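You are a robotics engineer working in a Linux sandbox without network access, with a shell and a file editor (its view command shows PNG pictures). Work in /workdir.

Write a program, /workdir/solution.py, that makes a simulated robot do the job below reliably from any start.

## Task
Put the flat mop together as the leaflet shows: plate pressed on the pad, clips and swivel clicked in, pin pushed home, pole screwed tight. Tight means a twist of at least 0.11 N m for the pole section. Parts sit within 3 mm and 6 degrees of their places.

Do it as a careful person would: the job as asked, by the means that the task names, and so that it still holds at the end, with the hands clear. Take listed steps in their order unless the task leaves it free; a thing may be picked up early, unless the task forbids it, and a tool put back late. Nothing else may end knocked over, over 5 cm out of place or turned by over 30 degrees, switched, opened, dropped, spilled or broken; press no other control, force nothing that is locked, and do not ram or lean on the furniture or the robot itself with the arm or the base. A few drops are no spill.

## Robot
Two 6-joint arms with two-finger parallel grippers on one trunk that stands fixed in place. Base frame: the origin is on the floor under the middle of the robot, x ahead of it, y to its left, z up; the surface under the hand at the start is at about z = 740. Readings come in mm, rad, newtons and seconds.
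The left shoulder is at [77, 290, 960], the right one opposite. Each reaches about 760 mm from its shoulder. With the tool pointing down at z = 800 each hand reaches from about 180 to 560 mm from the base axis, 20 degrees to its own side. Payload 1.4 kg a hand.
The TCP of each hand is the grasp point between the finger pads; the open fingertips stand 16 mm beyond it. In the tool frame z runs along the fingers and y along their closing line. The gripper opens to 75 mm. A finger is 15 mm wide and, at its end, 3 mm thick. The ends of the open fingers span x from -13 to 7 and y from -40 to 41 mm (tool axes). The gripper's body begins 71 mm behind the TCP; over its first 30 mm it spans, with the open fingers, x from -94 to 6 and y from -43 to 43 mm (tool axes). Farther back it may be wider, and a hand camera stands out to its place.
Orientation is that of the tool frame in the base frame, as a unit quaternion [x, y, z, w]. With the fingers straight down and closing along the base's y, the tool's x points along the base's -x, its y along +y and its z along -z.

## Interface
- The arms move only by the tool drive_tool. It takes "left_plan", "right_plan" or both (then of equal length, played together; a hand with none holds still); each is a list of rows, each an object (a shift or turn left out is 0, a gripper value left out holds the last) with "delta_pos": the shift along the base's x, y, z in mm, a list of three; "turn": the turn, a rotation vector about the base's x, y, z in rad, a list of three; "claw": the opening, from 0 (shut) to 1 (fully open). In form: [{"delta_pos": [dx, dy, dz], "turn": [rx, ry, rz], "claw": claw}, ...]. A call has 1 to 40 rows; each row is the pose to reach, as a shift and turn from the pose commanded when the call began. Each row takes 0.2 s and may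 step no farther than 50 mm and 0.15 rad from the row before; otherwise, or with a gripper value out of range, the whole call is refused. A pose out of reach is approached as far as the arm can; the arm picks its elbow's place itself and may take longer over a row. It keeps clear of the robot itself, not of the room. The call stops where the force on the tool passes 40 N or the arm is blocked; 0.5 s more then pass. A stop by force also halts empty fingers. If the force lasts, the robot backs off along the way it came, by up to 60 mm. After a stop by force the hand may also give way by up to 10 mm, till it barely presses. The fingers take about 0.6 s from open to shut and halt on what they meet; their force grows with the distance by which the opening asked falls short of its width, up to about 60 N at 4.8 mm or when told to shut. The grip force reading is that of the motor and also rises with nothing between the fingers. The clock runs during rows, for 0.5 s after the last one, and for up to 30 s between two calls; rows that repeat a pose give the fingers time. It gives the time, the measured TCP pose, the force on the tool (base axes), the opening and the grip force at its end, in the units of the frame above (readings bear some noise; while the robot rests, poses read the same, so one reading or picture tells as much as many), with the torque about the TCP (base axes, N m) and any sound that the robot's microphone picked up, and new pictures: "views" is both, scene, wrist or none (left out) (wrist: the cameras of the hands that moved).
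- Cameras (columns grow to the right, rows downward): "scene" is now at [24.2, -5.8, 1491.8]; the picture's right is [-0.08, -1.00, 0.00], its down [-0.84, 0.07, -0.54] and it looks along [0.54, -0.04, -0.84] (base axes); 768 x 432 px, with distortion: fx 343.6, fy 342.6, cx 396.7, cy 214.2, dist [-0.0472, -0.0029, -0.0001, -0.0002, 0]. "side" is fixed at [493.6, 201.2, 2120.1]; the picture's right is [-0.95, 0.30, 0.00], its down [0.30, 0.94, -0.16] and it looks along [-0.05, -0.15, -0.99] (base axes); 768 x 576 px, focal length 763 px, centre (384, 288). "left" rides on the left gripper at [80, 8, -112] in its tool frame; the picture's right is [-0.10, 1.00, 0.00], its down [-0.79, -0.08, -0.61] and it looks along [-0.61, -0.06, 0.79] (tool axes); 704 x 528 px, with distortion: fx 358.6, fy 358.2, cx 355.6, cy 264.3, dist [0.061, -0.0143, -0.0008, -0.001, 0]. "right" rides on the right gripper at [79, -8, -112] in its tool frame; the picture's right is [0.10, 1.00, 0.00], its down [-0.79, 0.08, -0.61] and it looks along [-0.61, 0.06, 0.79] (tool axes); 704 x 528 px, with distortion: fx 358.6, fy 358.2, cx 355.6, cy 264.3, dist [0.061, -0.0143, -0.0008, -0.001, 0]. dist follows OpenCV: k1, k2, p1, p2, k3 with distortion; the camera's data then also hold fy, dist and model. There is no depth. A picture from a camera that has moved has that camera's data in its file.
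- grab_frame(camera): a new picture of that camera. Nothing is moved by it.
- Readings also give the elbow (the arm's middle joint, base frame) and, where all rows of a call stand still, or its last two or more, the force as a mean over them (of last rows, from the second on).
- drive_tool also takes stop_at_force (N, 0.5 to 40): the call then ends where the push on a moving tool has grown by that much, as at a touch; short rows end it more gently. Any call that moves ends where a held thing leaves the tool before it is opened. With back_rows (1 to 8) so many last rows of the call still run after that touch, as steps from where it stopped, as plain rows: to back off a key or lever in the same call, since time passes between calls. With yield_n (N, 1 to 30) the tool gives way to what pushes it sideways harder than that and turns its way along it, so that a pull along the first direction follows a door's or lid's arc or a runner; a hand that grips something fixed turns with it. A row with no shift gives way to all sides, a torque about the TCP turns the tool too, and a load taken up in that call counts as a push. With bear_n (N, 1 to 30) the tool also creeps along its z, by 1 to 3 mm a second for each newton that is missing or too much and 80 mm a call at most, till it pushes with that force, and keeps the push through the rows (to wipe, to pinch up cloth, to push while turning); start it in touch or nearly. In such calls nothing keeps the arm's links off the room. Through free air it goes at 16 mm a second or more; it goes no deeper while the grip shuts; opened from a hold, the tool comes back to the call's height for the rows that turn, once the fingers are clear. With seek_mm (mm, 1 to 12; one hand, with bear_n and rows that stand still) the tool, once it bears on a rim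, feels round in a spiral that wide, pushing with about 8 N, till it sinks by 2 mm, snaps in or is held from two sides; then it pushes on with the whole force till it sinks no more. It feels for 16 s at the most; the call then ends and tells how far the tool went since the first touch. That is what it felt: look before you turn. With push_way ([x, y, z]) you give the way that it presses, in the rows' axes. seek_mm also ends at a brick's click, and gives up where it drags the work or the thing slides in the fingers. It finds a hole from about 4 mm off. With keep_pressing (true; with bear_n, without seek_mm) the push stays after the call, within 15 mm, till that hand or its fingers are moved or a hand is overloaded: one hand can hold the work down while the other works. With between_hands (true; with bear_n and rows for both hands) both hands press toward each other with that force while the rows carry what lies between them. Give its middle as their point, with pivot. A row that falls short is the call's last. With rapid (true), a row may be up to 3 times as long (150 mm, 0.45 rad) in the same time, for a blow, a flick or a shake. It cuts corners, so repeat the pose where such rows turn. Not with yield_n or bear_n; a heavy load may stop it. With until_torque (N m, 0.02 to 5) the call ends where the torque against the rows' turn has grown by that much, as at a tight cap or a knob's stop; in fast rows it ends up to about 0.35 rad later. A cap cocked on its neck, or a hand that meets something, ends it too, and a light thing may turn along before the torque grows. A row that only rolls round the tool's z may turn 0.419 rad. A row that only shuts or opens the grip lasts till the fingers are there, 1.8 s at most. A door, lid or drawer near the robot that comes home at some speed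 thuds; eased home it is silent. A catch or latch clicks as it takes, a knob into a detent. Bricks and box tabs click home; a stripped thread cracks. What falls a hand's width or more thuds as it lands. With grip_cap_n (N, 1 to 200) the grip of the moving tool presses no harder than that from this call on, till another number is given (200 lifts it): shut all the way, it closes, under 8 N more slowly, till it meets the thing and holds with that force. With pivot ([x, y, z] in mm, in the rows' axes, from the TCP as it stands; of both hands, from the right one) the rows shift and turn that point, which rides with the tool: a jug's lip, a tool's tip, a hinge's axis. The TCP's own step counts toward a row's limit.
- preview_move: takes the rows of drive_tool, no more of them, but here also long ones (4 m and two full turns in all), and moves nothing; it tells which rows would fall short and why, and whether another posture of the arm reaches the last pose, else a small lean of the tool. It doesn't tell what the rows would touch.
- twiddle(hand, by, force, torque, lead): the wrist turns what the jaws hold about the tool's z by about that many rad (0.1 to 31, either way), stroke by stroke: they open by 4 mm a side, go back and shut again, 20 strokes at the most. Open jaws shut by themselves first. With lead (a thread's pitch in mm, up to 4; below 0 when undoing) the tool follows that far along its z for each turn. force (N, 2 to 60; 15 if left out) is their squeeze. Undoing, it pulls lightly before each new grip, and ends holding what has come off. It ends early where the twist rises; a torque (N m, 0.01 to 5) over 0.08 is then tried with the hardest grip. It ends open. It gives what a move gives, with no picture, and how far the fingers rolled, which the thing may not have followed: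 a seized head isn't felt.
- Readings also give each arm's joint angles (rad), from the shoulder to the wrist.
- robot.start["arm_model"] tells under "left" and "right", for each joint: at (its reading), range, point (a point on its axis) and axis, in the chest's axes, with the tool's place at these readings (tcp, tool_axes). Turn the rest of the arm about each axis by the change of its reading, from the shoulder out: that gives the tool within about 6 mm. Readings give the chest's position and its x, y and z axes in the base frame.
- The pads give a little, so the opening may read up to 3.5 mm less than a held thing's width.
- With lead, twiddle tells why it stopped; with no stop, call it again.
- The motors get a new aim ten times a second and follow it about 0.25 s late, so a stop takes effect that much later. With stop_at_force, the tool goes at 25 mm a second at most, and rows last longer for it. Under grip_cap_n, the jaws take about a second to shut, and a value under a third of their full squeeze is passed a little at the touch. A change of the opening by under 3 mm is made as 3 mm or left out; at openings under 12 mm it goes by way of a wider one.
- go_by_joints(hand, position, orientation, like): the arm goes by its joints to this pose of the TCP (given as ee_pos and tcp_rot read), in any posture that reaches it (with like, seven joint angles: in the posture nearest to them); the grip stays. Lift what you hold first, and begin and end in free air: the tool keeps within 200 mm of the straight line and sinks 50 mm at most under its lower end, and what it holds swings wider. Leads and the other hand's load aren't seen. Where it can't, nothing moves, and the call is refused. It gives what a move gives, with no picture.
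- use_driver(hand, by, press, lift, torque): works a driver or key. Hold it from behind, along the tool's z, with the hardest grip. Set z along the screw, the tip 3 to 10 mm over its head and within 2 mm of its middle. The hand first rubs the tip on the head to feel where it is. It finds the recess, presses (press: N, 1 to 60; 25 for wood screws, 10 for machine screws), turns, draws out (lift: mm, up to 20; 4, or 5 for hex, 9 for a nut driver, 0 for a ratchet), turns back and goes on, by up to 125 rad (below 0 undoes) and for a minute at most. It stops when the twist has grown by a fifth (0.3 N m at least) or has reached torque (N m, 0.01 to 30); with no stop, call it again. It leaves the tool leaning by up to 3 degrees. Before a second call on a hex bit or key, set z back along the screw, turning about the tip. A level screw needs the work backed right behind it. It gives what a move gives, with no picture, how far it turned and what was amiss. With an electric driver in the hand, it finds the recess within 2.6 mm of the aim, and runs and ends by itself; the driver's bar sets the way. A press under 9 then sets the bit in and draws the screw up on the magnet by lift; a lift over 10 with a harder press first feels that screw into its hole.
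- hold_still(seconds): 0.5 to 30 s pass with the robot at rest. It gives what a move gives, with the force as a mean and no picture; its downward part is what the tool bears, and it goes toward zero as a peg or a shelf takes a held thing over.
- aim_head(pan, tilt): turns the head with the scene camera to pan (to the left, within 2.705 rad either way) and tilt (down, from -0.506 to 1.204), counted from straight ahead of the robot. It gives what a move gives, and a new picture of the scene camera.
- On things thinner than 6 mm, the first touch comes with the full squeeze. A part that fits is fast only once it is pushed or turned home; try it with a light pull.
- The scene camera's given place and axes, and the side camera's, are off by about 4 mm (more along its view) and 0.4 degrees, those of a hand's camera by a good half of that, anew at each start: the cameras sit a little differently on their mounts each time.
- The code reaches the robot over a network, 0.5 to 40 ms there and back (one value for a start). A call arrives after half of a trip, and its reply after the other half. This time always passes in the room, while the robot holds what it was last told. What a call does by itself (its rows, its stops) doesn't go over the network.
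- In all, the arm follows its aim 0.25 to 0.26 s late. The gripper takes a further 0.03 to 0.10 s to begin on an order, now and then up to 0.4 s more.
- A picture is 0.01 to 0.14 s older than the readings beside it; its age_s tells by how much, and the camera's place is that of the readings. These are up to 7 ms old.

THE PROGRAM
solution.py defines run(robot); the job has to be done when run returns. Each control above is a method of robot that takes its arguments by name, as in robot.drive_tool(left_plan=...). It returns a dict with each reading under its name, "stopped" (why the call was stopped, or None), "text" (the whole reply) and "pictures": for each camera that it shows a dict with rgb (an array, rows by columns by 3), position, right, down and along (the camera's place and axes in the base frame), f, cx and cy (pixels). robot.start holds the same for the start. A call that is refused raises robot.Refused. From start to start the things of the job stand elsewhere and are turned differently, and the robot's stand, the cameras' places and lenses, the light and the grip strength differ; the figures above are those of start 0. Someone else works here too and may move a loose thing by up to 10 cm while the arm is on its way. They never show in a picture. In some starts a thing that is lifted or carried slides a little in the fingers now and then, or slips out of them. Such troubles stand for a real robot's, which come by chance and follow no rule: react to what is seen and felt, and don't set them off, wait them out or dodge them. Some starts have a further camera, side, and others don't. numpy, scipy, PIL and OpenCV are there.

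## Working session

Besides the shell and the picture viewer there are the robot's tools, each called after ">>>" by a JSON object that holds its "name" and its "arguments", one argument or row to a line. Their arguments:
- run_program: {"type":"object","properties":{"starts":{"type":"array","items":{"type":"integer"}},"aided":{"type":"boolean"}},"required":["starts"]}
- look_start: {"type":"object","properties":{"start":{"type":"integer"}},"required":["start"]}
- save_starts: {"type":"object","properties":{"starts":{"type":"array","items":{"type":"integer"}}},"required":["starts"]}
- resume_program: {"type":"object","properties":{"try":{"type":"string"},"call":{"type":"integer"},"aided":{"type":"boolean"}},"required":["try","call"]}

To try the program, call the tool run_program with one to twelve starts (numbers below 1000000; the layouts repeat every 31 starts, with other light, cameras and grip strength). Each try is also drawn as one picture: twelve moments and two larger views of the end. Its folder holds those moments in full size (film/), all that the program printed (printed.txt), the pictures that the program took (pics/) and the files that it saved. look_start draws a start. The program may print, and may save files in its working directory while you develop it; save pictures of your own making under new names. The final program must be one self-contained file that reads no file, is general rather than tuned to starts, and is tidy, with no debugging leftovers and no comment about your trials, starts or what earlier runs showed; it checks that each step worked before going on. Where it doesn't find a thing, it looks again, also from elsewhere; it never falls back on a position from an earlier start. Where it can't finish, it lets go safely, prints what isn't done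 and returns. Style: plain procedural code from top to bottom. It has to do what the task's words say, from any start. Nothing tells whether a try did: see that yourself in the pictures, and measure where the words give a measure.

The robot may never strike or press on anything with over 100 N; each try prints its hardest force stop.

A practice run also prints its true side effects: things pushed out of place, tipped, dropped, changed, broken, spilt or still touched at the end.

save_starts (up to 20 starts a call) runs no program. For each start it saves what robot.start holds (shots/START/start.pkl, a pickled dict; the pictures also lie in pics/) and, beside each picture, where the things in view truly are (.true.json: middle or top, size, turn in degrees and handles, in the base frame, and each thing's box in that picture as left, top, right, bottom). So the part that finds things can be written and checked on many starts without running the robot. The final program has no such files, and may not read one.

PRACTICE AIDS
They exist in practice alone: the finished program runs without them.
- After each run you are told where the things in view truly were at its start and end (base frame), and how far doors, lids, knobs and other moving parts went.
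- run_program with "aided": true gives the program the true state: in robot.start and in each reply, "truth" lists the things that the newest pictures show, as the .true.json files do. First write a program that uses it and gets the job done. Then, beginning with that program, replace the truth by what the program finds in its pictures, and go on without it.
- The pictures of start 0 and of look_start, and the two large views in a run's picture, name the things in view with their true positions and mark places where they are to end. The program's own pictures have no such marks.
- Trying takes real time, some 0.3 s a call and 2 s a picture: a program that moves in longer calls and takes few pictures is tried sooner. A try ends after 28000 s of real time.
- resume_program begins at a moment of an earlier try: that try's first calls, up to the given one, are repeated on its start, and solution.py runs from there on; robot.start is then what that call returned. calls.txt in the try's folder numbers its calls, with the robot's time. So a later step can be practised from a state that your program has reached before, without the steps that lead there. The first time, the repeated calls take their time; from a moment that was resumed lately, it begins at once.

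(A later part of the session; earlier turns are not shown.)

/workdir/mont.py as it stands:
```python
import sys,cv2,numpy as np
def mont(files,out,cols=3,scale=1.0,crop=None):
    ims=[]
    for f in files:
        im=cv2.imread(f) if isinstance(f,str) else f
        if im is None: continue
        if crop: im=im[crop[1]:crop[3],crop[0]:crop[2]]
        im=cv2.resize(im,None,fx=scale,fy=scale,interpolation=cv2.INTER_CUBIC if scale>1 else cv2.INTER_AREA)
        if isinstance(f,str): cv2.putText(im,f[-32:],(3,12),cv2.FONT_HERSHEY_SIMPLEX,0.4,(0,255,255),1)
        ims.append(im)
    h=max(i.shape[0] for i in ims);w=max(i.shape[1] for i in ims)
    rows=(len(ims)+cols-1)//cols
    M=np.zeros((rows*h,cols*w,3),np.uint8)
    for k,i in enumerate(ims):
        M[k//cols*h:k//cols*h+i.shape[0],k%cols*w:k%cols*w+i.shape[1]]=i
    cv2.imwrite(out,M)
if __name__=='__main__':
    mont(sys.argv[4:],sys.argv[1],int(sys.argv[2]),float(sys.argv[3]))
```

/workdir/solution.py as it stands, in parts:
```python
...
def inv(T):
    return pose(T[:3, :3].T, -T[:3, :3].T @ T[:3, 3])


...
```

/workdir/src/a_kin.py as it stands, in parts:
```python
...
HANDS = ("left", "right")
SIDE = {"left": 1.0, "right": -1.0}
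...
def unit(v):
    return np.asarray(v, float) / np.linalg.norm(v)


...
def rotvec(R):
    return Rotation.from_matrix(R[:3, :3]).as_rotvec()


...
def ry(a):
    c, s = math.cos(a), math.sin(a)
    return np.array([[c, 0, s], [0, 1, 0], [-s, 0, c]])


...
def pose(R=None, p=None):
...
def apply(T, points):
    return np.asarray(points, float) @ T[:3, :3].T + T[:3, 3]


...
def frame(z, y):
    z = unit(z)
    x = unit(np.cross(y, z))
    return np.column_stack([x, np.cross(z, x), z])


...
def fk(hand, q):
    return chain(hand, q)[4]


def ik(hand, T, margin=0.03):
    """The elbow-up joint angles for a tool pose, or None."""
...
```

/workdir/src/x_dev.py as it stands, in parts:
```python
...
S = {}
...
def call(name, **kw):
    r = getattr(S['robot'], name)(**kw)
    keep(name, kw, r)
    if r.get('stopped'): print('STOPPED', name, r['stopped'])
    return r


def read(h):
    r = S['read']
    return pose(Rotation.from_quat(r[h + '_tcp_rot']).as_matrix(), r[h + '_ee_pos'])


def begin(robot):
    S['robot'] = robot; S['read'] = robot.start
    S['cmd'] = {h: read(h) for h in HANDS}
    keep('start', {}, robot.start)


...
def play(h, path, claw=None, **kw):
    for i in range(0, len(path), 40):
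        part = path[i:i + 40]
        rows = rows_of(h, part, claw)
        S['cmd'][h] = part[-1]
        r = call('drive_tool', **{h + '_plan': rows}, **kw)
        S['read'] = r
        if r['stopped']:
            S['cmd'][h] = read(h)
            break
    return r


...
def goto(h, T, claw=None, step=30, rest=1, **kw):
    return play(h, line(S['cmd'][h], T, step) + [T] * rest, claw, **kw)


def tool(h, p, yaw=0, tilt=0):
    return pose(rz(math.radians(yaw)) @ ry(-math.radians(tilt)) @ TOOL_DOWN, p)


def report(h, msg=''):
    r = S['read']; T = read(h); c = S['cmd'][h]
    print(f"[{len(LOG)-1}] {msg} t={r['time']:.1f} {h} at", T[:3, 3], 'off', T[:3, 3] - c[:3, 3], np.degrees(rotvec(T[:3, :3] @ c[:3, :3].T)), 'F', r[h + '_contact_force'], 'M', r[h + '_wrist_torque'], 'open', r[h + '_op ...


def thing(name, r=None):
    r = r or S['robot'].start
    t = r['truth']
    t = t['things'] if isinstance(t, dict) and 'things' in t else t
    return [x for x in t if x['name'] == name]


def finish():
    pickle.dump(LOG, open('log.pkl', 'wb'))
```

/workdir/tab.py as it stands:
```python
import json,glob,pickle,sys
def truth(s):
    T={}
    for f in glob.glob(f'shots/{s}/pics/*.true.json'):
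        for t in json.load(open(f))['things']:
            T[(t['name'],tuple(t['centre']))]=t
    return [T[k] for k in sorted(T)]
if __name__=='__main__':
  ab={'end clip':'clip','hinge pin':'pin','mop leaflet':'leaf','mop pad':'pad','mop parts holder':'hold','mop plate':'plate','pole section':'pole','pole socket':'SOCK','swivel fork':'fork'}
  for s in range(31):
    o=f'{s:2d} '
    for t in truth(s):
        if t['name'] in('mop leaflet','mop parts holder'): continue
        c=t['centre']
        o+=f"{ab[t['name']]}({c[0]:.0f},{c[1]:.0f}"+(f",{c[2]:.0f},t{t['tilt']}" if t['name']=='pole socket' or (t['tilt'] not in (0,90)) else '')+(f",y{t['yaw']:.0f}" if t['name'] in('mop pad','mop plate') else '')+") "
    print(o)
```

```bash
cd /workdir; ls runs/004_start13 runs/004_start13/*/ | head -40; cut -c1-420 runs/004_start13/printed.txt | head -90; head -12 runs/004_start13/calls.txt | cut -c1-200
```

```text
runs/004_start13:
calls.txt
film
film.png
log.pkl
pics
printed.txt
solution.py

runs/004_start13/film/:
00_0s.png
01_6s.png
02_8s.png
03_16s.png
04_21s.png
05_34s.png
06_40s.png
07_51s.png
08_56s.png
09_62s.png
10_74s.png
11_77s.png

runs/004_start13/pics/:
000_left.json
000_left.png
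000_right.json
000_right.png
000_scene.json
000_scene.png
000_side.json
000_side.png
004_scene.json
004_scene.png
005_scene.json
005_scene.png
006_left.json
006_left.png
008_left.json
008_left.png
<class 'list'> [{'name': 'mop pad', 'centre': [401.0, -52.0, 744.0], 'size': [350.0, 115.0, 9.0], 'yaw': -90.0, 'tilt': 0, 'foot_top_z': [740.0, 749.0]}, {'name': 'mop plate', 'centre': [245.0, -15.0, 752.0], 'size': [330.0, 95.0, 24.0], 'yaw': 78.0, 'tilt': 0, 'foot_top_z': [740.0, 764.0]}, {'name': 'pole socket', 'centre': [337.0, -328.0, 782.0], 'size': [29.0, 29.0, 84.0], 'yaw': 21.0, 'tilt': 0, 'foot_top_z': [74
[1]  t=3.1 left at [197.8 450.  948.5] off [-2.2  0.  -1.5] [-0.01  0.47  0.02] F [-0.2, -1.2, -0.7] M [0.03, 0.03, 0.01] open 75.0 0.0 
time: 5.8
left_ee_pos: [198.0, 450.1, 948.3]
left_tcp_rot: [-0.259, 0.966, 0.001, -0.004]
left_contact_force: [-0.2, -0.3, -0.8]
left_wrist_torque: [0.04, -0.02, 0.0]
left_opening: 75.0
left_finger_force: 0.0
left_joint angles: [-0.771, -0.082, 0.0, 2.033, 1.197, 1.576, -0.248]
left_elbow: [58.9, 299.1, 1222.9]
right_ee_pos: [201.5, -333.4, 952.3]
right_tcp_rot: [-0.002, 1.0, -0.004, 0.001]
right_contact_force: [1.7, 0.3, -0.4]
right_wrist_torque: [0.0, 0.03, 0.02]
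right_opening: 75.0
right_finger_force: 0.1
right_joint angles: [-0.169, -0.325, 0.0, 2.204, 1.258, 1.58, -0.173]
right_elbow: [-3.1, -289.0, 1210.0]
right joints allow a turn about the tool's z of: [2.443, -1.92]
chest position: [-0.3, -0.1, 959.8]
chest axes: [[1.0, 0.0, 0.0], [0.0, 1.0, 0.0], [0.0, 0.0, 1.0]]
head pan, tilt: [-0.209, 1.103]
dict_keys(['stopped', 'text', 'time', 'left_ee_pos', 'left_tcp_rot', 'left_contact_force', 'left_wrist_torque', 'left_opening', 'left_finger_force', 'left_joint angles', 'left_elbow', 'right_ee_pos', 'right_tcp_rot', 'right_contact_force', 'right_wrist_torque', 'right_opening', 'right_finger_force', 'right_joint angles', 'right_elbow', "right joints allow a turn about the tool's z of", 'chest position', 'chest axes',
time: 6.9
left_ee_pos: [198.0, 450.2, 948.3]
left_tcp_rot: [-0.259, 0.966, 0.001, -0.004]
left_contact_force: [-0.1, -0.5, -0.7]
left_wrist_torque: [0.05, 0.03, 0.01]
left_opening: 75.0
left_finger_force: 0.1
left_joint angles: [-0.771, -0.082, 0.0, 2.033, 1.197, 1.576, -0.248]
left_elbow: [58.9, 299.1, 1222.9]
right_ee_pos: [201.4, -333.1, 952.3]
right_tcp_rot: [-0.003, 1.0, -0.004, 0.001]
right_contact_force: [0.3, 0.2, 1.3]
right_wrist_torque: [-0.03, -0.01, 0.04]
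right_opening: 75.0
right_finger_force: 0.1
right_joint angles: [-0.168, -0.325, 0.0, 2.204, 1.258, 1.58, -0.173]
right_elbow: [-3.1, -289.0, 1210.0]
chest position: [-0.3, -0.1, 959.8]
chest axes: [[1.0, 0.0, 0.0], [0.0, 1.0, 0.0], [0.0, 0.0, 1.0]]
head pan, tilt: [0.0, 0.998]
taken dict_keys(['stopped', 'text', 'taken', 'truth', 'pictures'])
[7] [401. 316. 753.] -90 0 t=13.1 left at [404.4 316.9 804.2] off [2.49 0.46 4.2 ] [-0.23 -0.41  0.64] F [-0.9, 1.0, 0.5] M [0.01, 0.01, 0.03] open 75.0 0.0 
[9] [401. 316. 753.] -45 25 t=16.1 left at [384.9 336.5 803.9] off [2.27 2.01 3.9 ] [ 0.41 -0.46 -0.32] F [0.2, -0.2, 0.9] M [0.01, 0.01, -0.01] open 75.0 0.1 
[11] [401. 316. 753.] 0 0 t=19.0 left at [403.5 317.1 805.7] off [2.94 0.19 5.7 ] [-0.32 -0.81 -0.05] F [-0.6, 0.3, 0.3] M [-0.03, -0.03, -0.03] open 75.0 0.1 
[13] [401. 316. 753.] 0 30 t=21.4 left at [370.3 316.3 802.6] off [3.11 0.36 2.6 ] [-0.01 -0.52  0.04] F [-1.1, -0.1, 0.9] M [-0.03, 0.04, 0.01] open 75.0 0.2 
[15] [401. 316. 753.] 45 25 t=24.1 left at [386.7 298.1 805.4] off [4.19 0.47 5.4 ] [-0.18 -0.45 -0.28] F [0.1, 0.3, 0.1] M [0.02, 0.0, 0.0] open 75.0 0.1 
[17] [401. 316. 753.] 90 0 t=27.1 left at [403.  315.2 804.2] off [ 2.91 -0.36  4.2 ] [ 0.66 -0.63 -0.74] F [0.9, -0.5, 1.3] M [0.0, 0.02, -0.04] open 75.0 0.1 
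[19] [257. 278. 751.] -90 0 t=34.0 left at [257.8 276.2 797.3] off [ 0.17 -0.6   2.3 ] [-0.27 -0.39  0.7 ] F [-1.2, -0.8, 0.6] M [-0.01, -0.01, 0.02] open 75.0 0.1 
[21] [257. 278. 751.] -45 25 t=36.8 left at [246.8 297.5 801.1] off [2.84 1.48 6.1 ] [ 0.59 -0.18 -0.23] F [0.1, -1.7, 1.7] M [-0.02, 0.04, 0.02] open 75.0 0.1 
[23] [257. 278. 751.] 0 0 t=39.7 left at [262.  277.5 799.9] off [ 3.8  -1.13  4.9 ] [-0.25 -0.45 -0.28] F [0.4, 0.1, 0.5] M [-0.03, 0.02, 0.0] open 75.0 0.1 
[25] [257. 278. 751.] 0 30 t=41.1 left at [243.8 280.3 828.4] off [15.66 -2.18 33.4 ] [ 1.67 15.98 -0.13] F [1.0, -0.4, 0.0] M [0.01, 0.03, 0.0] open 75.0 0.0 
[27] [257. 278. 751.] 45 25 t=41.8 left at [243.7 280.3 828.4] off [ 4.72 15.34 33.4 ] [ -3.27  10.88 -44.98] F [0.8, 0.2, -0.1] M [0.01, 0.0, 0.02] open 75.0 0.1 
[29] [257. 278. 751.] 90 0 t=42.6 left at [243.7 280.3 828.3] off [-12.67   1.1   33.3 ] [  9.53 -12.19 -89.61] F [0.7, -0.7, 0.0] M [0.0, 0.02, -0.01] open 75.0 0.0 
[31] [245. -15. 750.] -90 0 t=43.3 left at [243.7 280.3 828.3] off [ -3.5  295.28  28.3 ] [-17.95  -3.63 142.21] F [0.9, -0.6, 0.3] M [0.01, 0.04, -0.02] open 75.0 0.1 
[33] [245. -15. 750.] -45 25 t=44.1 left at [243.6 280.3 828.3] off [-10.41 266.8   28.3 ] [10.26  7.22 97.74] F [1.6, 0.0, -0.5] M [-0.01, 0.04, -0.01] open 75.0 0.0 
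[35] [245. -15. 750.] 0 0 t=44.8 left at [243.6 280.4 828.3] off [ -1.38 293.2   28.3 ] [ -7.98 -12.03  52.84] F [0.5, -0.5, -0.1] M [0.02, 0.03, 0.05] open 75.0 0.0 
[37] [245. -15. 750.] 0 30 t=45.6 left at [243.6 280.4 828.3] off [ 16.47 261.41  28.3 ] [ 8.96 14.04 52.71] F [0.3, -0.4, 0.7] M [0.02, 0.05, 0.03] open 75.0 0.1 
[39] [245. -15. 750.] 45 25 t=46.3 left at [243.6 280.4 828.3] off [ 27.1  286.39  28.3 ] [ 1.9  10.92  8.05] F [1.6, -0.5, 0.0] M [0.04, 0.05, 0.03] open 75.0 0.1 
[41] [245. -15. 750.] 90 0 t=47.1 left at [243.5 280.4 828.2] off [  0.7  295.42  28.2 ] [  2.81 -13.89 -36.71] F [1.0, 0.8, 0.4] M [0.02, 0.02, -0.01] open 75.0 0.1 
[43] [ 314. -385.  748.] 0 0 t=49.2 right at [ 283.8 -380.   862. ] off [ 2.79 -1.21  2.  ] [-0.3  -0.42  0.31] F [-0.3, 0.3, 0.5] M [0.0, -0.01, 0.03] open 75.0 0.1 
[45] [ 314. -385.  748.] 0 30 t=50.6 right at [ 237.9 -366.5  889.3] off [ 52.58 -16.67  29.3 ] [ 5.24 16.24  0.28] F [1.6, -0.5, 1.0] M [-0.01, -0.02, 0.02] open 75.0 0.1 
[47] [ 314. -385.  748.] 45 25 t=53.3 right at [ 273.6 -458.1  891.7] off [ 53.94 -18.72  31.7 ] [-7.66 14.37 -0.4 ] F [1.1, -0.3, 1.8] M [-0.01, 0.05, 0.0] open 75.0 0.0 
[49] [ 314. -385.  748.] 90 0 t=56.3 right at [ 361.5 -435.7  894.1] off [ 53.71 -17.71  34.1 ] [-15.41   4.49  -0.39] F [-0.4, -0.9, -0.4] M [0.03, 0.01, -0.01] open 75.0 0.1 
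[51] [ 337. -328.  780.] 0 0 t=60.0 right at [ 374.5 -345.2  895.9] off [ 54.77 -16.15  35.9 ] [ 1.37 15.71  0.56] F [0.1, 0.3, 0.2] M [-0.05, 0.03, 0.04] open 75.0 0.0 
[53] [ 337. -328.  780.] 0 30 t=62.4 right at [ 308.3 -340.7  893. ] off [ 55.57 -16.64  33.  ] [ 1.33 16.01 -0.2 ] F [0.6, 1.0, 0.5] M [-0.02, -0.02, 0.0] open 75.0 0.1 
[55] [ 337. -328.  780.] 45 25 t=65.1 right at [ 341.7 -392.2  893.3] off [ 54.86 -18.11  33.3 ] [-10.74  12.55  -0.42] F [0.6, -0.2, 0.7] M [-0.01, 0.02, 0.0] open 75.0 0.0 
[57] [ 337. -328.  780.] 90 0 t=68.1 right at [ 391.  -361.7  895.4] off [ 52.95 -16.43  35.4 ] [-16.07   0.97  -0.45] F [-0.7, -0.6, -0.7] M [0.03, 0.01, -0.01] open 75.0 0.1 
[61] leaflet t=74.3 left at [419.2 290.  830.6] off [-60.8 230.  -69.4] [ -0.89 -14.27  -5.48] F [-1.3, -0.9, 1.0] M [0.01, 0.03, 0.05] open 75.0 0.0 
[63] leaflet t=75.8 left at [422.3 190.2 829.5] off [-57.7 230.2 -70.5] [ -1.01 -14.8   -6.11] F [-0.6, 0.2, 0.6] M [-0.02, -0.01, -0.06] open 75.0 0.1 
[65] leaflet t=77.3 left at [423.9  91.4 833.4] off [-56.1 231.4 -66.6] [ -1.34 -15.38  -6.08] F [-1.1, 1.4, 1.1] M [0.02, -0.03, -0.01] open 75.0 0.1 
1 3.1 s drive_tool
2 5.8 s drive_tool
3 6.9 s aim_head
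4 8.1 s aim_head
5 8.2 s grab_frame
6 13.1 s drive_tool
7 13.1 s grab_frame
8 16.1 s drive_tool
9 16.1 s grab_frame
10 19.0 s drive_tool
11 19.0 s grab_frame
12 21.4 s drive_tool
```

```bash
cd /workdir; python3 - <<'E'
import pickle
L=pickle.load(open('runs/004_start13/log.pkl','rb'))
for i in (24,26,44,46):
    print(i,[l for l in L[i]['text'].split('\n') if not any(k in l for k in('ee_pos','tcp_rot','contact_f','wrist_t','opening','finger_f','chest','head pan'))], [k for k in L[i] if not k.startswith(('left_','right_'))])
E
python3 mont.py v/a.png 2 1 runs/004_start13/pics/0{08,10,12,14}_left.png; python3 mont.py v/b.png 2 1 runs/004_start13/pics/00{4,5}_scene.png
```

```text
24 ['time: 41.1', 'left_joint angles: [0.105, -0.216, 0.0, 2.642, 0.469, 1.567, -0.007]', 'left_elbow: [23.9, 303.9, 1218.3]', "left hand out of reach, approached as far as the arm can: row 4 (row 4: the arm would meet the robot's body; short by 4.0 mm and 0.052 rad)", 'right_joint angles: [-0.168, -0.325, 0.0, 2.208, 1.258, 1.578, -0.173]', 'right_elbow: [-3.1, -289.0, 1210.0]', "left joints allow a turn about the tool's z of: [1.571, -1.745]"] ['stopped', 'text', 'time', 'left hand out of reach, approached as far as the arm can', "left joints allow a turn about the tool's z of", 'chest position', 'chest axes', 'head pan, tilt', 'truth', 'pictures', 'call', 'kw', 'cmd', 'tag']
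26 ['time: 41.8', 'left_joint angles: [0.105, -0.216, 0.0, 2.642, 0.469, 1.567, -0.007]', 'left_elbow: [23.9, 303.9, 1218.3]', "left hand out of reach, approached as far as the arm can: row 1 (row 1: the arm would meet the robot's body; short by 30.0 mm and 0.0 rad)", 'right_joint angles: [-0.168, -0.325, 0.0, 2.208, 1.258, 1.578, -0.173]', 'right_elbow: [-3.1, -289.0, 1210.0]', "left joints allow a turn about the tool's z of: [1.571, -1.745]"] ['stopped', 'text', 'time', 'left hand out of reach, approached as far as the arm can', "left joints allow a turn about the tool's z of", 'chest position', 'chest axes', 'head pan, tilt', 'truth', 'pictures', 'call', 'kw', 'cmd', 'tag']
44 ['time: 50.6', 'left_joint angles: [0.105, -0.216, 0.0, 2.644, 0.469, 1.567, -0.007]', 'left_elbow: [23.1, 304.0, 1218.1]', 'right_joint angles: [-0.353, -0.311, 0.0, 2.436, 0.791, 1.566, -0.035]', 'right_elbow: [3.0, -279.0, 1211.0]', "right hand out of reach, approached as far as the arm can: row 4 (row 4: the arm would meet the robot's body; short by 15.0 mm and 0.07 rad)", "right joints allow a turn about the tool's z of: [2.269, -2.269]"] ['stopped', 'text', 'time', 'right hand out of reach, approached as far as the arm can', "right joints allow a turn about the tool's z of", 'chest position', 'chest axes', 'head pan, tilt', 'truth', 'pictures', 'call', 'kw', 'cmd', 'tag']
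46 ['time: 53.3', 'left_joint angles: [0.105, -0.216, 0.0, 2.644, 0.469, 1.567, -0.007]', 'left_elbow: [23.1, 304.0, 1218.1]', 'right_joint angles: [-0.576, 0.038, 0.0, 2.126, 0.892, 1.443, -1.028]', 'right_elbow: [85.1, -316.0, 1224.1]', "right joints allow a turn about the tool's z of: [3.316, -0.873]"] ['stopped', 'text', 'time', "right joints allow a turn about the tool's z of", 'chest position', 'chest axes', 'head pan, tilt', 'truth', 'pictures', 'call', 'kw', 'cmd', 'tag'][ WARN:0@0.029] global loadsave.cpp:275 findDecoder imread_('runs/004_start13/pics/010_left.png'): can't open/read file: check file path/integrity
[ WARN:0@0.029] global loadsave.cpp:275 findDecoder imread_('runs/004_start13/pics/012_left.png'): can't open/read file: check file path/integrity
[ WARN:0@0.029] global loadsave.cpp:275 findDecoder imread_('runs/004_start13/pics/014_left.png'): can't open/read file: check file path/integrity
```

View /workdir/v/a.png

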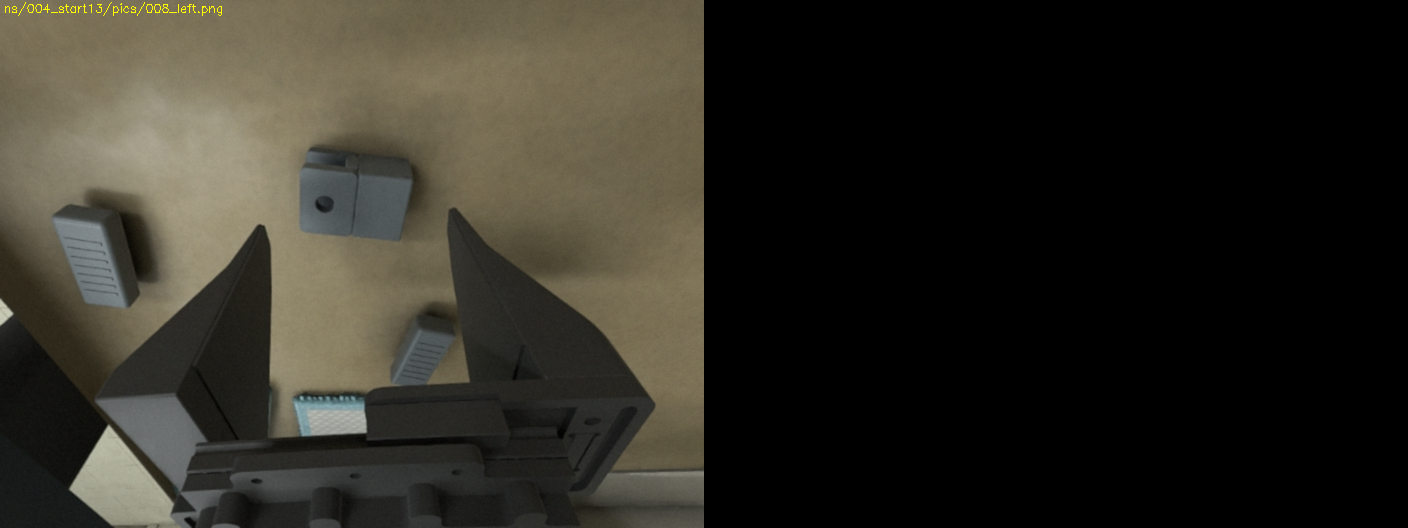

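View /workdir/v/b.png

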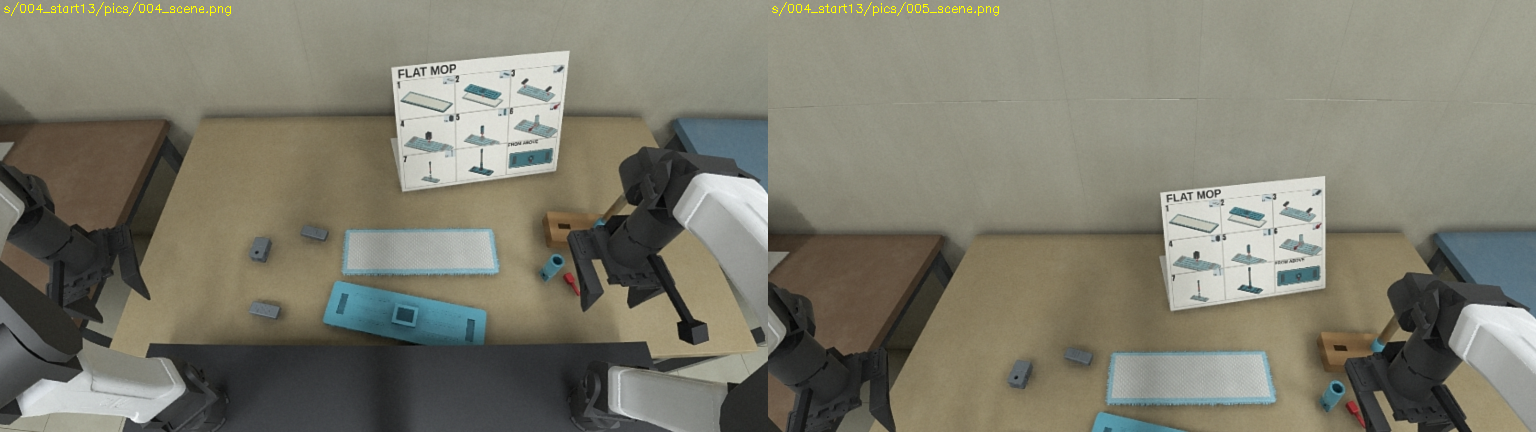

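```bash
cd /workdir; cat > lg.py <<'E'
import pickle,glob,cv2,numpy as np
from mont import mont
def load(run):
    d=glob.glob(f'/workdir/runs/{int(run):03d}_*')[0]
    return pickle.load(open(d+'/log.pkl','rb'))
def pic(e,cam=None):
    cam=cam or list(e['pictures'])[0]
    p=dict(e['pictures'][cam]); p['rgb']=cv2.imdecode(p['rgb'],1)[:,:,::-1].copy(); return p
def proj(p,X):
    X=np.atleast_2d(np.array(X,float)); R=np.array([p['right'],p['down'],p['along']])
    K=np.array([[p['f'],0,p['cx']],[0,p.get('fy',p['f']),p['cy']],[0,0,1]])
    return cv2.projectPoints((X-p['position'])@R.T,np.zeros(3),np.zeros(3),K,np.array(p.get('dist',np.zeros(5)),float))[0][:,0]
def crop(p,uv,w=160,h=None,s=3,label=''):
    h=h or w
    M=np.float32([[s,0,-s*(uv[0]-w/2)],[0,s,-s*(uv[1]-h/2)]])
    im=cv2.warpAffine(p['rgb'][:,:,::-1],M,(int(w*s),int(h*s)),flags=cv2.INTER_CUBIC)
    cv2.putText(im,label,(3,14),0,0.5,(0,255,255),1)
    return im
E
python3 - <<'E'
from lg import *
L=load(4)
ims=[]
for i,c in [(k,(401,316,753)) for k in (7,9,11,13,15,17)]+[(k,(257,278,751)) for k in (19,21,23,25)]+[(k,(443,195,751)) for k in (13,15)]:
    p=pic(L[i]); ims.append(crop(p,proj(p,c)[0],180,160,2,str(i)))
mont(ims,'v/a.png',4)
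ims=[]
for i,c in [(k,(314,-385,748)) for k in (43,45,47,49)]+[(k,(337,-328,782)) for k in (43,45,47,49,51,53,55,57)]:
    p=pic(L[i]); ims.append(crop(p,proj(p,c)[0],180,160,2,str(i)))
mont(ims,'v/b.png',4)
E
```

```text
(no output)
```

View /workdir/v/a.png

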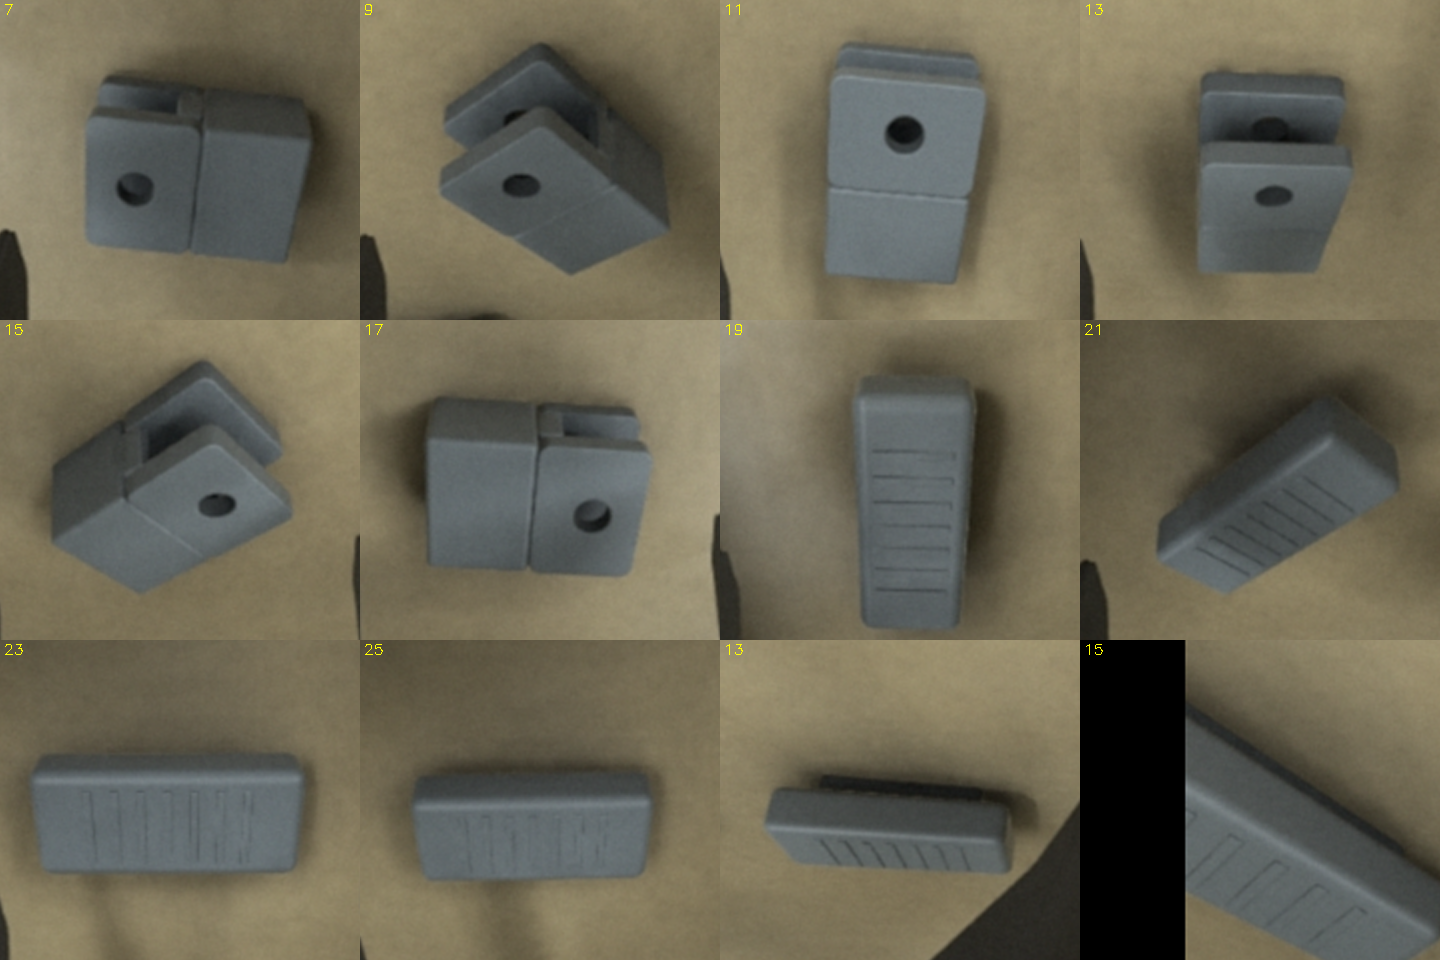

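View /workdir/v/b.png

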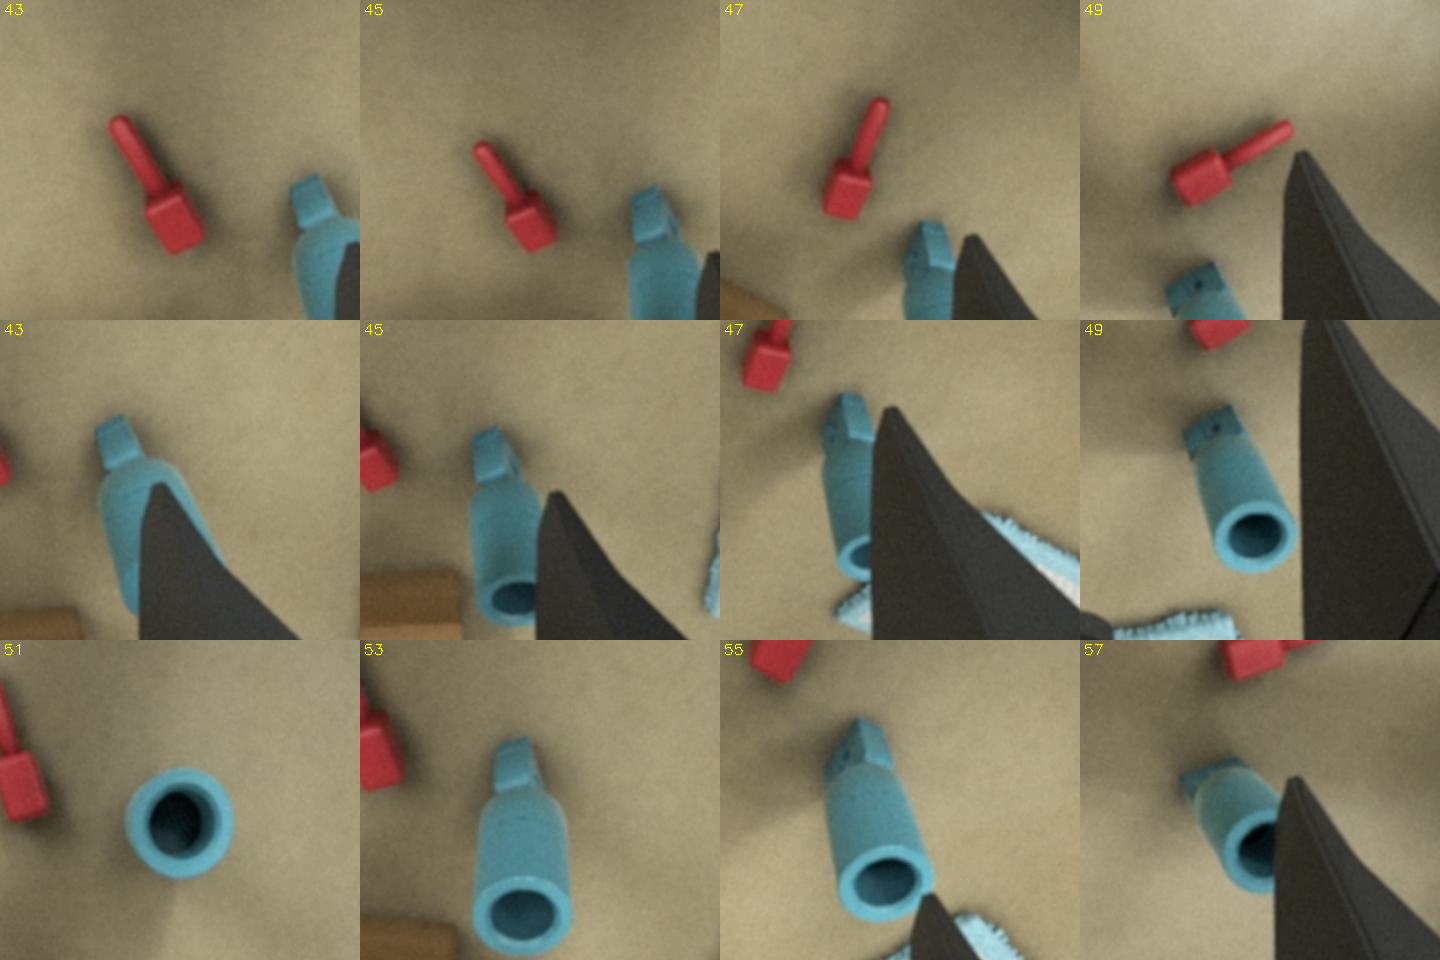

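```bash
cd /workdir; python3 - <<'E'
from lg import *
import pickle
np.set_printoptions(precision=1,suppress=True)
def ray(p,uv):
    K=np.array([[p['f'],0,p['cx']],[0,p.get('fy',p['f']),p['cy']],[0,0,1]])
    n=cv2.undistortPoints(np.array([[uv]],float),K,np.array(p.get('dist',np.zeros(5)),float))[0,0]
    d=n[0]*p['right']+n[1]*p['down']+p['along']; return p['position'],d/np.linalg.norm(d)
def tri(rs):
    A=sum(np.eye(3)-np.outer(d,d) for o,d in rs);b=sum((np.eye(3)-np.outer(d,d))@o for o,d in rs)
    X=np.linalg.solve(A,b);return X,[round(float(np.linalg.norm(np.cross(X-o,d))),1) for o,d in rs]
s0=pickle.load(open('shots/0/start.pkl','rb'))['pictures'];s1=pickle.load(open('shots/1/start.pkl','rb'))['pictures']
L=load(4);sc=pic(L[3])
print('front right',tri([ray(s0['side'],(453,10)),ray(s1['side'],(191,287)),ray(s1['scene'],(589,236)),ray(sc,(646,342))]))
print('front left',tri([ray(s0['side'],(621,483)),ray(s1['side'],(642,103)),ray(s1['scene'],(131,354)),ray(sc,(150,344))]))
print('rear right',tri([ray(s1['side'],(145,168)),ray(s1['scene'],(636,353))]))
E
python3 mont.py v/a.png 3 0.7 runs/004_start13/film/{02,04,05,07,09,11}*
```

```text
front right (array([ 157.4, -434.3,  862.3]), [9.5, 8.0, 25.2, 9.5])
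front left (array([162.3, 426.8, 862.3]), [4.2, 4.5, 1.7, 2.4])
rear right (array([ -82.9, -428.5,  857.6]), [0.5, 0.5])
```

View /workdir/runs/004_start13/film.png

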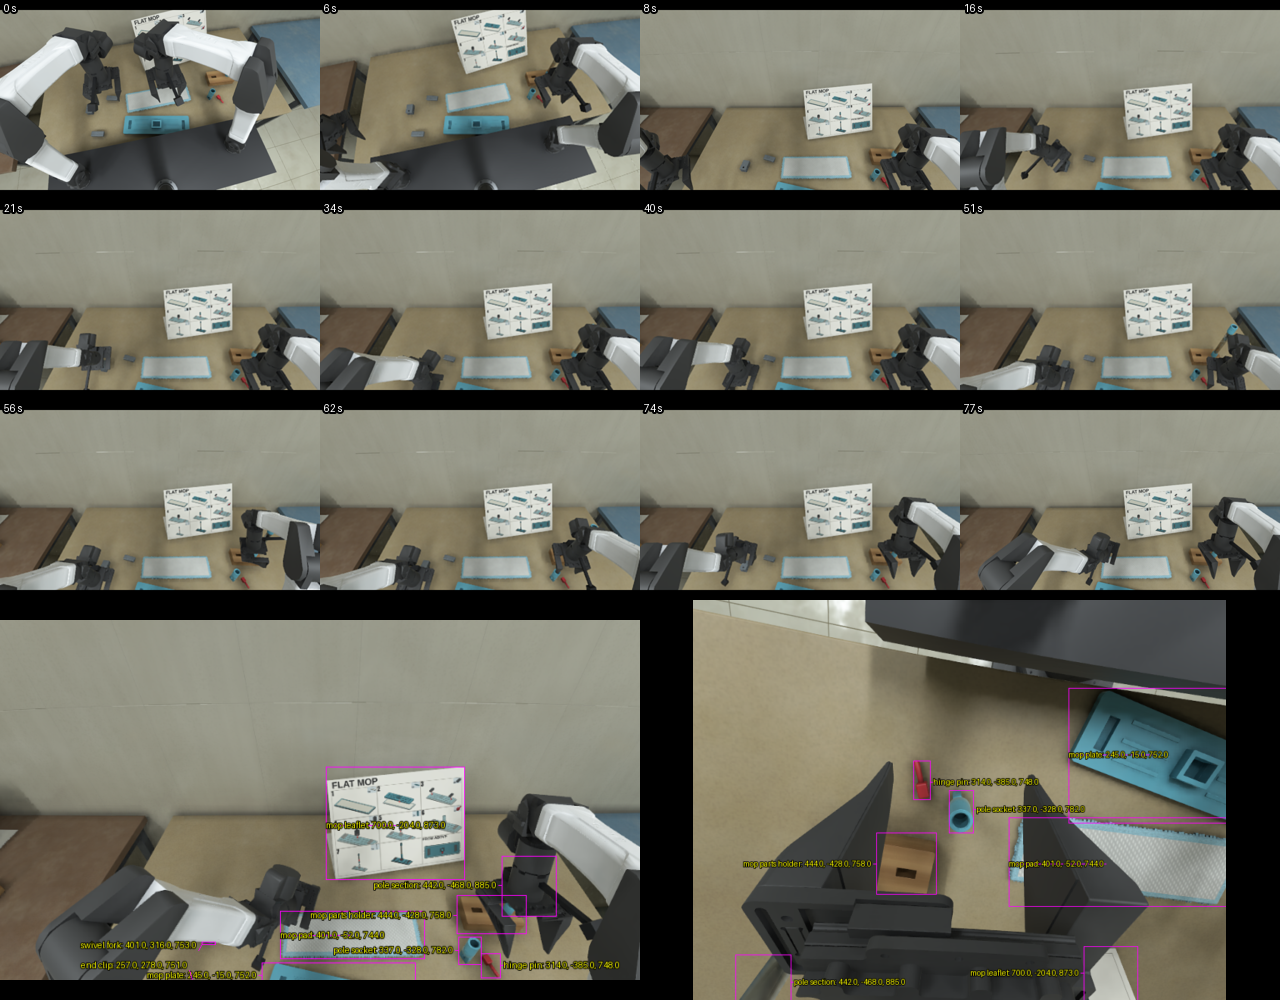

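```bash
cd /workdir; python3 - <<'E'
s=open('src/x_dev.py').read()
s=s.replace("""        if r['stopped']:
            S['cmd'][h] = read(h)
            break""","""        short = [v for k, v in r.items() if 'out of reach' in k]
        if short: print('SHORT', short)
        if r['stopped'] or short:
            S['cmd'][h] = read(h)
            break""")
s+='''

def jpath(h, qb, step=35, astep=0.12):
    qa = ik(h, S['cmd'][h], -0.2)
    n = 1
    while True:
        P = [S['cmd'][h]] + [fk(h, qa + (qb - qa) * k / n) for k in range(1, n + 1)]
        if all(np.linalg.norm(a[:3, 3] - b[:3, 3]) < step and np.linalg.norm(rotvec(b[:3, :3] @ a[:3, :3].T)) < astep for a, b in zip(P, P[1:])): return P[1:]
        n += 1
'''
open('src/x_dev.py','w').write(s)
E
cat > src/e2.py <<'E'

def run(robot):
    begin(robot)
    rng = np.random.default_rng(1)
    try:
        pl = np.array(thing('mop plate')[0]['centre'])
        park = {'left': tool('left', (170, 520, 990), 63), 'right': tool('right', (170, -520, 990), -63)}
        for h in HANDS:
            play(h, jpath(h, ik(h, park[h]))); report(h)
        call('aim_head', pan=0.0, tilt=1.1)
        for h in HANDS:
            n = 0
            while n < 22:
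                cam = np.array([rng.uniform(230, 480), rng.uniform(-150, 260) * SIDE[h], rng.uniform(900, 1100)])
                d = unit(pl + rng.uniform(-30, 30, 3) * (1, 1, 0) - cam)
                a = rng.uniform(-3.14, 3.14)
                R = frame(d, (math.cos(a), math.sin(a), 0)) @ ry(0.35)
                T = pose(R, cam - R @ np.array([80, 8 * SIDE[h], -112.]))
                q = ik(h, T, 0.1)
                if q is None or T[2, 3] < 830 or T[0, 3] < 240 or T[0, 3] > 520 or R[2, 2] > -0.65: continue
                P = jpath(h, q)
                pts = np.array([[0, 0, 16], [100, 0, -112], [-94, 50, -71], [-94, -50, -71]])
                W = np.concatenate([apply(t, pts) for t in P])
                if W[:, 2].min() < 810 or W[:, 0].max() > 590 or (n and (W[:, 0].min() < 190 or (W[:, 1] * SIDE[h]).max() > 300)): continue
                play(h, P + [P[-1]])
                call('grab_frame', camera=h)
                report(h, 'view')
                n += 1
            play(h, jpath(h, ik(h, park[h])))
        goto('left', tool('left', (330, 300, 950), 0))
        goto('left', pose(frame((0, -0.5, -0.86), (1, 0, 0)), (340, 130, 930)))
        goto('right', tool('right', (250, -300, 990), 0))
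        for yaw, claw in ((0, 1), (90, 1), (90, 0), (135, 0)):
            goto('right', tool('right', (340, -90, 850), yaw), claw, rest=4)
            call('grab_frame', camera='left'); call('grab_frame', camera='scene'); call('grab_frame', camera='right'); report('right', 'grip')
        for claw in (0.2, 0.35, 0.5, 0.75):
            goto('right', tool('right', (340, -90, 850), 135), claw, rest=4); call('grab_frame', camera='right'); report('right', 'grip')
    finally:
        finish()
E
cat src/a_kin.py src/x_dev.py src/e2.py > solution.py
```

```text
(no output)
```

>>> {"name": "run_program", "arguments": {
  "starts": [21],
  "aided": true
}}

```text
start 21: the simulator could not run this start; take another
```

```bash
cd /workdir; ls runs; ls runs/*21* 2>/dev/null; tail -5 runs/*21*/printed.txt 2>/dev/null | cut -c1-200
cat > mock.py <<'E'
import pickle,sys,numpy as np
from scipy.spatial.transform import Rotation as Ro
from tab import truth
class Mock:
    class Refused(Exception): pass
    def __init__(s,n):
        s.start=pickle.load(open(f'/workdir/shots/{n}/start.pkl','rb')); s.start['truth']=truth(n); s.r=dict(s.start); s.r['pictures']={}; s.n=0
    def drive_tool(s,left_plan=None,right_plan=None,**k):
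        s.n+=1; s.r=dict(s.r)
        for h,p in(('left',left_plan),('right',right_plan)):
            if p:
                assert 1<=len(p)<=40
                a=np.zeros(3);b=Ro.identity()
                for row in p:
                    d=np.array(row.get('delta_pos',[0,0,0]));t=Ro.from_rotvec(row.get('turn',[0,0,0]))
                    assert np.linalg.norm(d-a)<=50 and (t*b.inv()).magnitude()<=0.15,'step'
                    a,b=d,t
                s.r[h+'_ee_pos']=list(np.array(s.r[h+'_ee_pos'])+a); s.r[h+'_tcp_rot']=list((b*Ro.from_quat(s.r[h+'_tcp_rot'])).as_quat())
        return s.r
    def __getattr__(s,n):
        def f(**k): s.n+=1; return s.r
        return f
if __name__=='__main__':
    g={};exec(open('/workdir/solution.py').read(),g); import os; os.chdir('/tmp'); m=Mock(int(sys.argv[1])); g['run'](m); print('calls',m.n)
E
timeout 40 python3 -u mock.py 21 | cut -c1-120 | tail -4; echo rc ${PIPESTATUS[0]}
```

```text
002_start1
004_start13
005_start21
pics
printed.txt
solution.py
[1]  t=3.9 left at [170.6 521.7 989.7] off [ 0.6  1.7 -0.3] [0.04 0.16 0.09] F [0.1, 0.4, 0.3] M [0.0, 0.0, 0.01] open 75.0 0.1 
[2]  t=7.0 right at [ 173.9 -526.6  990. ] off [ 3.9 -6.6  0. ] [-0.08  0.32  0.07] F [2.0, -1.8, 1.2] M [-0.04, -0.02, -0.04] open 75.0 0.1 
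[5] view t=15.8 left at [284.2  39.3 958. ] off [ 1.64  0.22 -1.75] [0.09 0.39 0.35] F [-0.5, -0.9, 0.8] M [0.03, 0.04, 0.0] open 75.0 0.0 
rc 1Traceback (most recent call last):
  File "/workdir/mock.py", line 24, in <module>
    g={};exec(open('/workdir/solution.py').read(),g); import os; os.chdir('/tmp'); m=Mock(int(sys.argv[1])); g['run'](m); print('calls',m.n)
                                                                                                             ~~~~~~~~^^^
  File "<string>", line 233, in run
IndexError: list index out of range
```

```bash
cd /workdir; sed -i "s#f'shots/#f'/workdir/shots/#g" tab.py; timeout 30 python3 -u mock.py 21 | cut -c1-120 | tail -3; echo rc ${PIPESTATUS[0]}
cat > src/x_dog.py <<'E'

# ---- development watchdog
import threading as _th, ctypes as _ct
_DOG = {'t': time.time(), 'in_call': False, 'n': 0, 't0': time.time(), 'limit': 2400}


class Watchdog(BaseException):
    pass


def _watch(ident):
    while not _DOG.get('done'):
        _th.Event().wait(2)
        if (not _DOG['in_call'] and time.time() - _DOG['t'] > 150) or time.time() - _DOG['t0'] > _DOG['limit']:
            _ct.pythonapi.PyThreadState_SetAsyncExc(_ct.c_ulong(ident), _ct.py_object(Watchdog))
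            _DOG['t'] = time.time(); _DOG['t0'] += 60


def start_dog():
    _DOG.update(t=time.time(), t0=time.time(), done=False)
    _th.Thread(target=_watch, args=(_th.get_ident(),), daemon=True).start()
E
python3 - <<'E'
s=open('src/x_dev.py').read()
s=s.replace("    r = getattr(S['robot'], name)(**kw)\n","    _DOG['in_call'] = True\n    try: r = getattr(S['robot'], name)(**kw)\n    finally: _DOG.update(in_call=False, t=time.time())\n")
s=s.replace("def begin(robot):\n","def begin(robot):\n    start_dog()\n")
s=s.replace("def finish():\n","def finish():\n    _DOG['done'] = True\n    print('real time', time.time() - _DOG['t0'])\n")
s=s.replace("    n = 1\n    while True:\n","    for n in range(1, 200):\n").replace("        n += 1\n","")
open('src/x_dev.py','w').write(s)
s=open('src/e2.py').read()
s=s.replace("            while n < 22:\n","            for attempt in range(6000):\n                if n >= 20: break\n")
s=s.replace("                W = np.concatenate","                E = apply(T, pts)\n                if E[:, 0].min() < 195 or (E[:, 1] * SIDE[h]).max() > 295: continue\n                W = np.concatenate")
s=s.replace("            play(h, jpath(h, ik(h, park[h])))\n        goto('left'","            print('views', n)\n            play(h, jpath(h, ik(h, park[h])))\n        goto('left'")
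open('src/e2.py','w').write(s)
E
cat src/a_kin.py src/x_dog.py src/x_dev.py src/e2.py > solution.py; time timeout 100 python3 -u mock.py 21 | cut -c1-100 | grep -v '] view'
```

```text
[1]  t=0.0 left at [170. 520. 990.] off [0. 0. 0.] [0. 0. 0.] F [0.5, 0.4, 0.1] M [-0.02, 0.04, -0.01] open 75.0 0.0 
[2]  t=0.0 right at [ 170. -520.  990.] off [0. 0. 0.] [-0.  0. -0.] F [-0.2, 0.7, 0.8] M [0.02, -0.02, 0.01] open 75.0 
[5] view t=0.0 left at [282.56  39.08 959.75] off [ 0. -0.  0.] [-0. -0.  0.] F [0.5, 0.4, 0.1] M [-0.02, 0.04, -0.01] o
rc 124
[1]  t=0.0 left at [170. 520. 990.] off [0. 0. 0.] [0. 0. 0.] F [0.5, 0.4, 0.1] M [-0.02, 0.04, -0.0
[2]  t=0.0 right at [ 170. -520.  990.] off [0. 0. 0.] [-0.  0. -0.] F [-0.2, 0.7, 0.8] M [0.02, -0.
views 20
views 20
[92] grip t=0.0 right at [340. -90. 850.] off [0. 0. 0.] [ 0.  0. -0.] F [-0.2, 0.7, 0.8] M [0.02, -
[96] grip t=0.0 right at [340. -90. 850.] off [0. 0. 0.] [-0.  0. -0.] F [-0.2, 0.7, 0.8] M [0.02, -
[100] grip t=0.0 right at [340. -90. 850.] off [0. 0. 0.] [-0.  0. -0.] F [-0.2, 0.7, 0.8] M [0.02, 
[104] grip t=0.0 right at [340. -90. 850.] off [0. 0. 0.] [-0. -0. -0.] F [-0.2, 0.7, 0.8] M [0.02, 
[106] grip t=0.0 right at [340. -90. 850.] off [0. 0. 0.] [-0. -0. -0.] F [-0.2, 0.7, 0.8] M [0.02, 
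[108] grip t=0.0 right at [340. -90. 850.] off [0. 0. 0.] [-0. -0. -0.] F [-0.2, 0.7, 0.8] M [0.02, 
[110] grip t=0.0 right at [340. -90. 850.] off [0. 0. 0.] [-0. -0. -0.] F [-0.2, 0.7, 0.8] M [0.02, 
[112] grip t=0.0 right at [340. -90. 850.] off [0. 0. 0.] [-0. -0. -0.] F [-0.2, 0.7, 0.8] M [0.02, 
real time 0.507314920425415
calls 112
real	0m0.935s
user	0m1.037s
sys	0m0.072s
```

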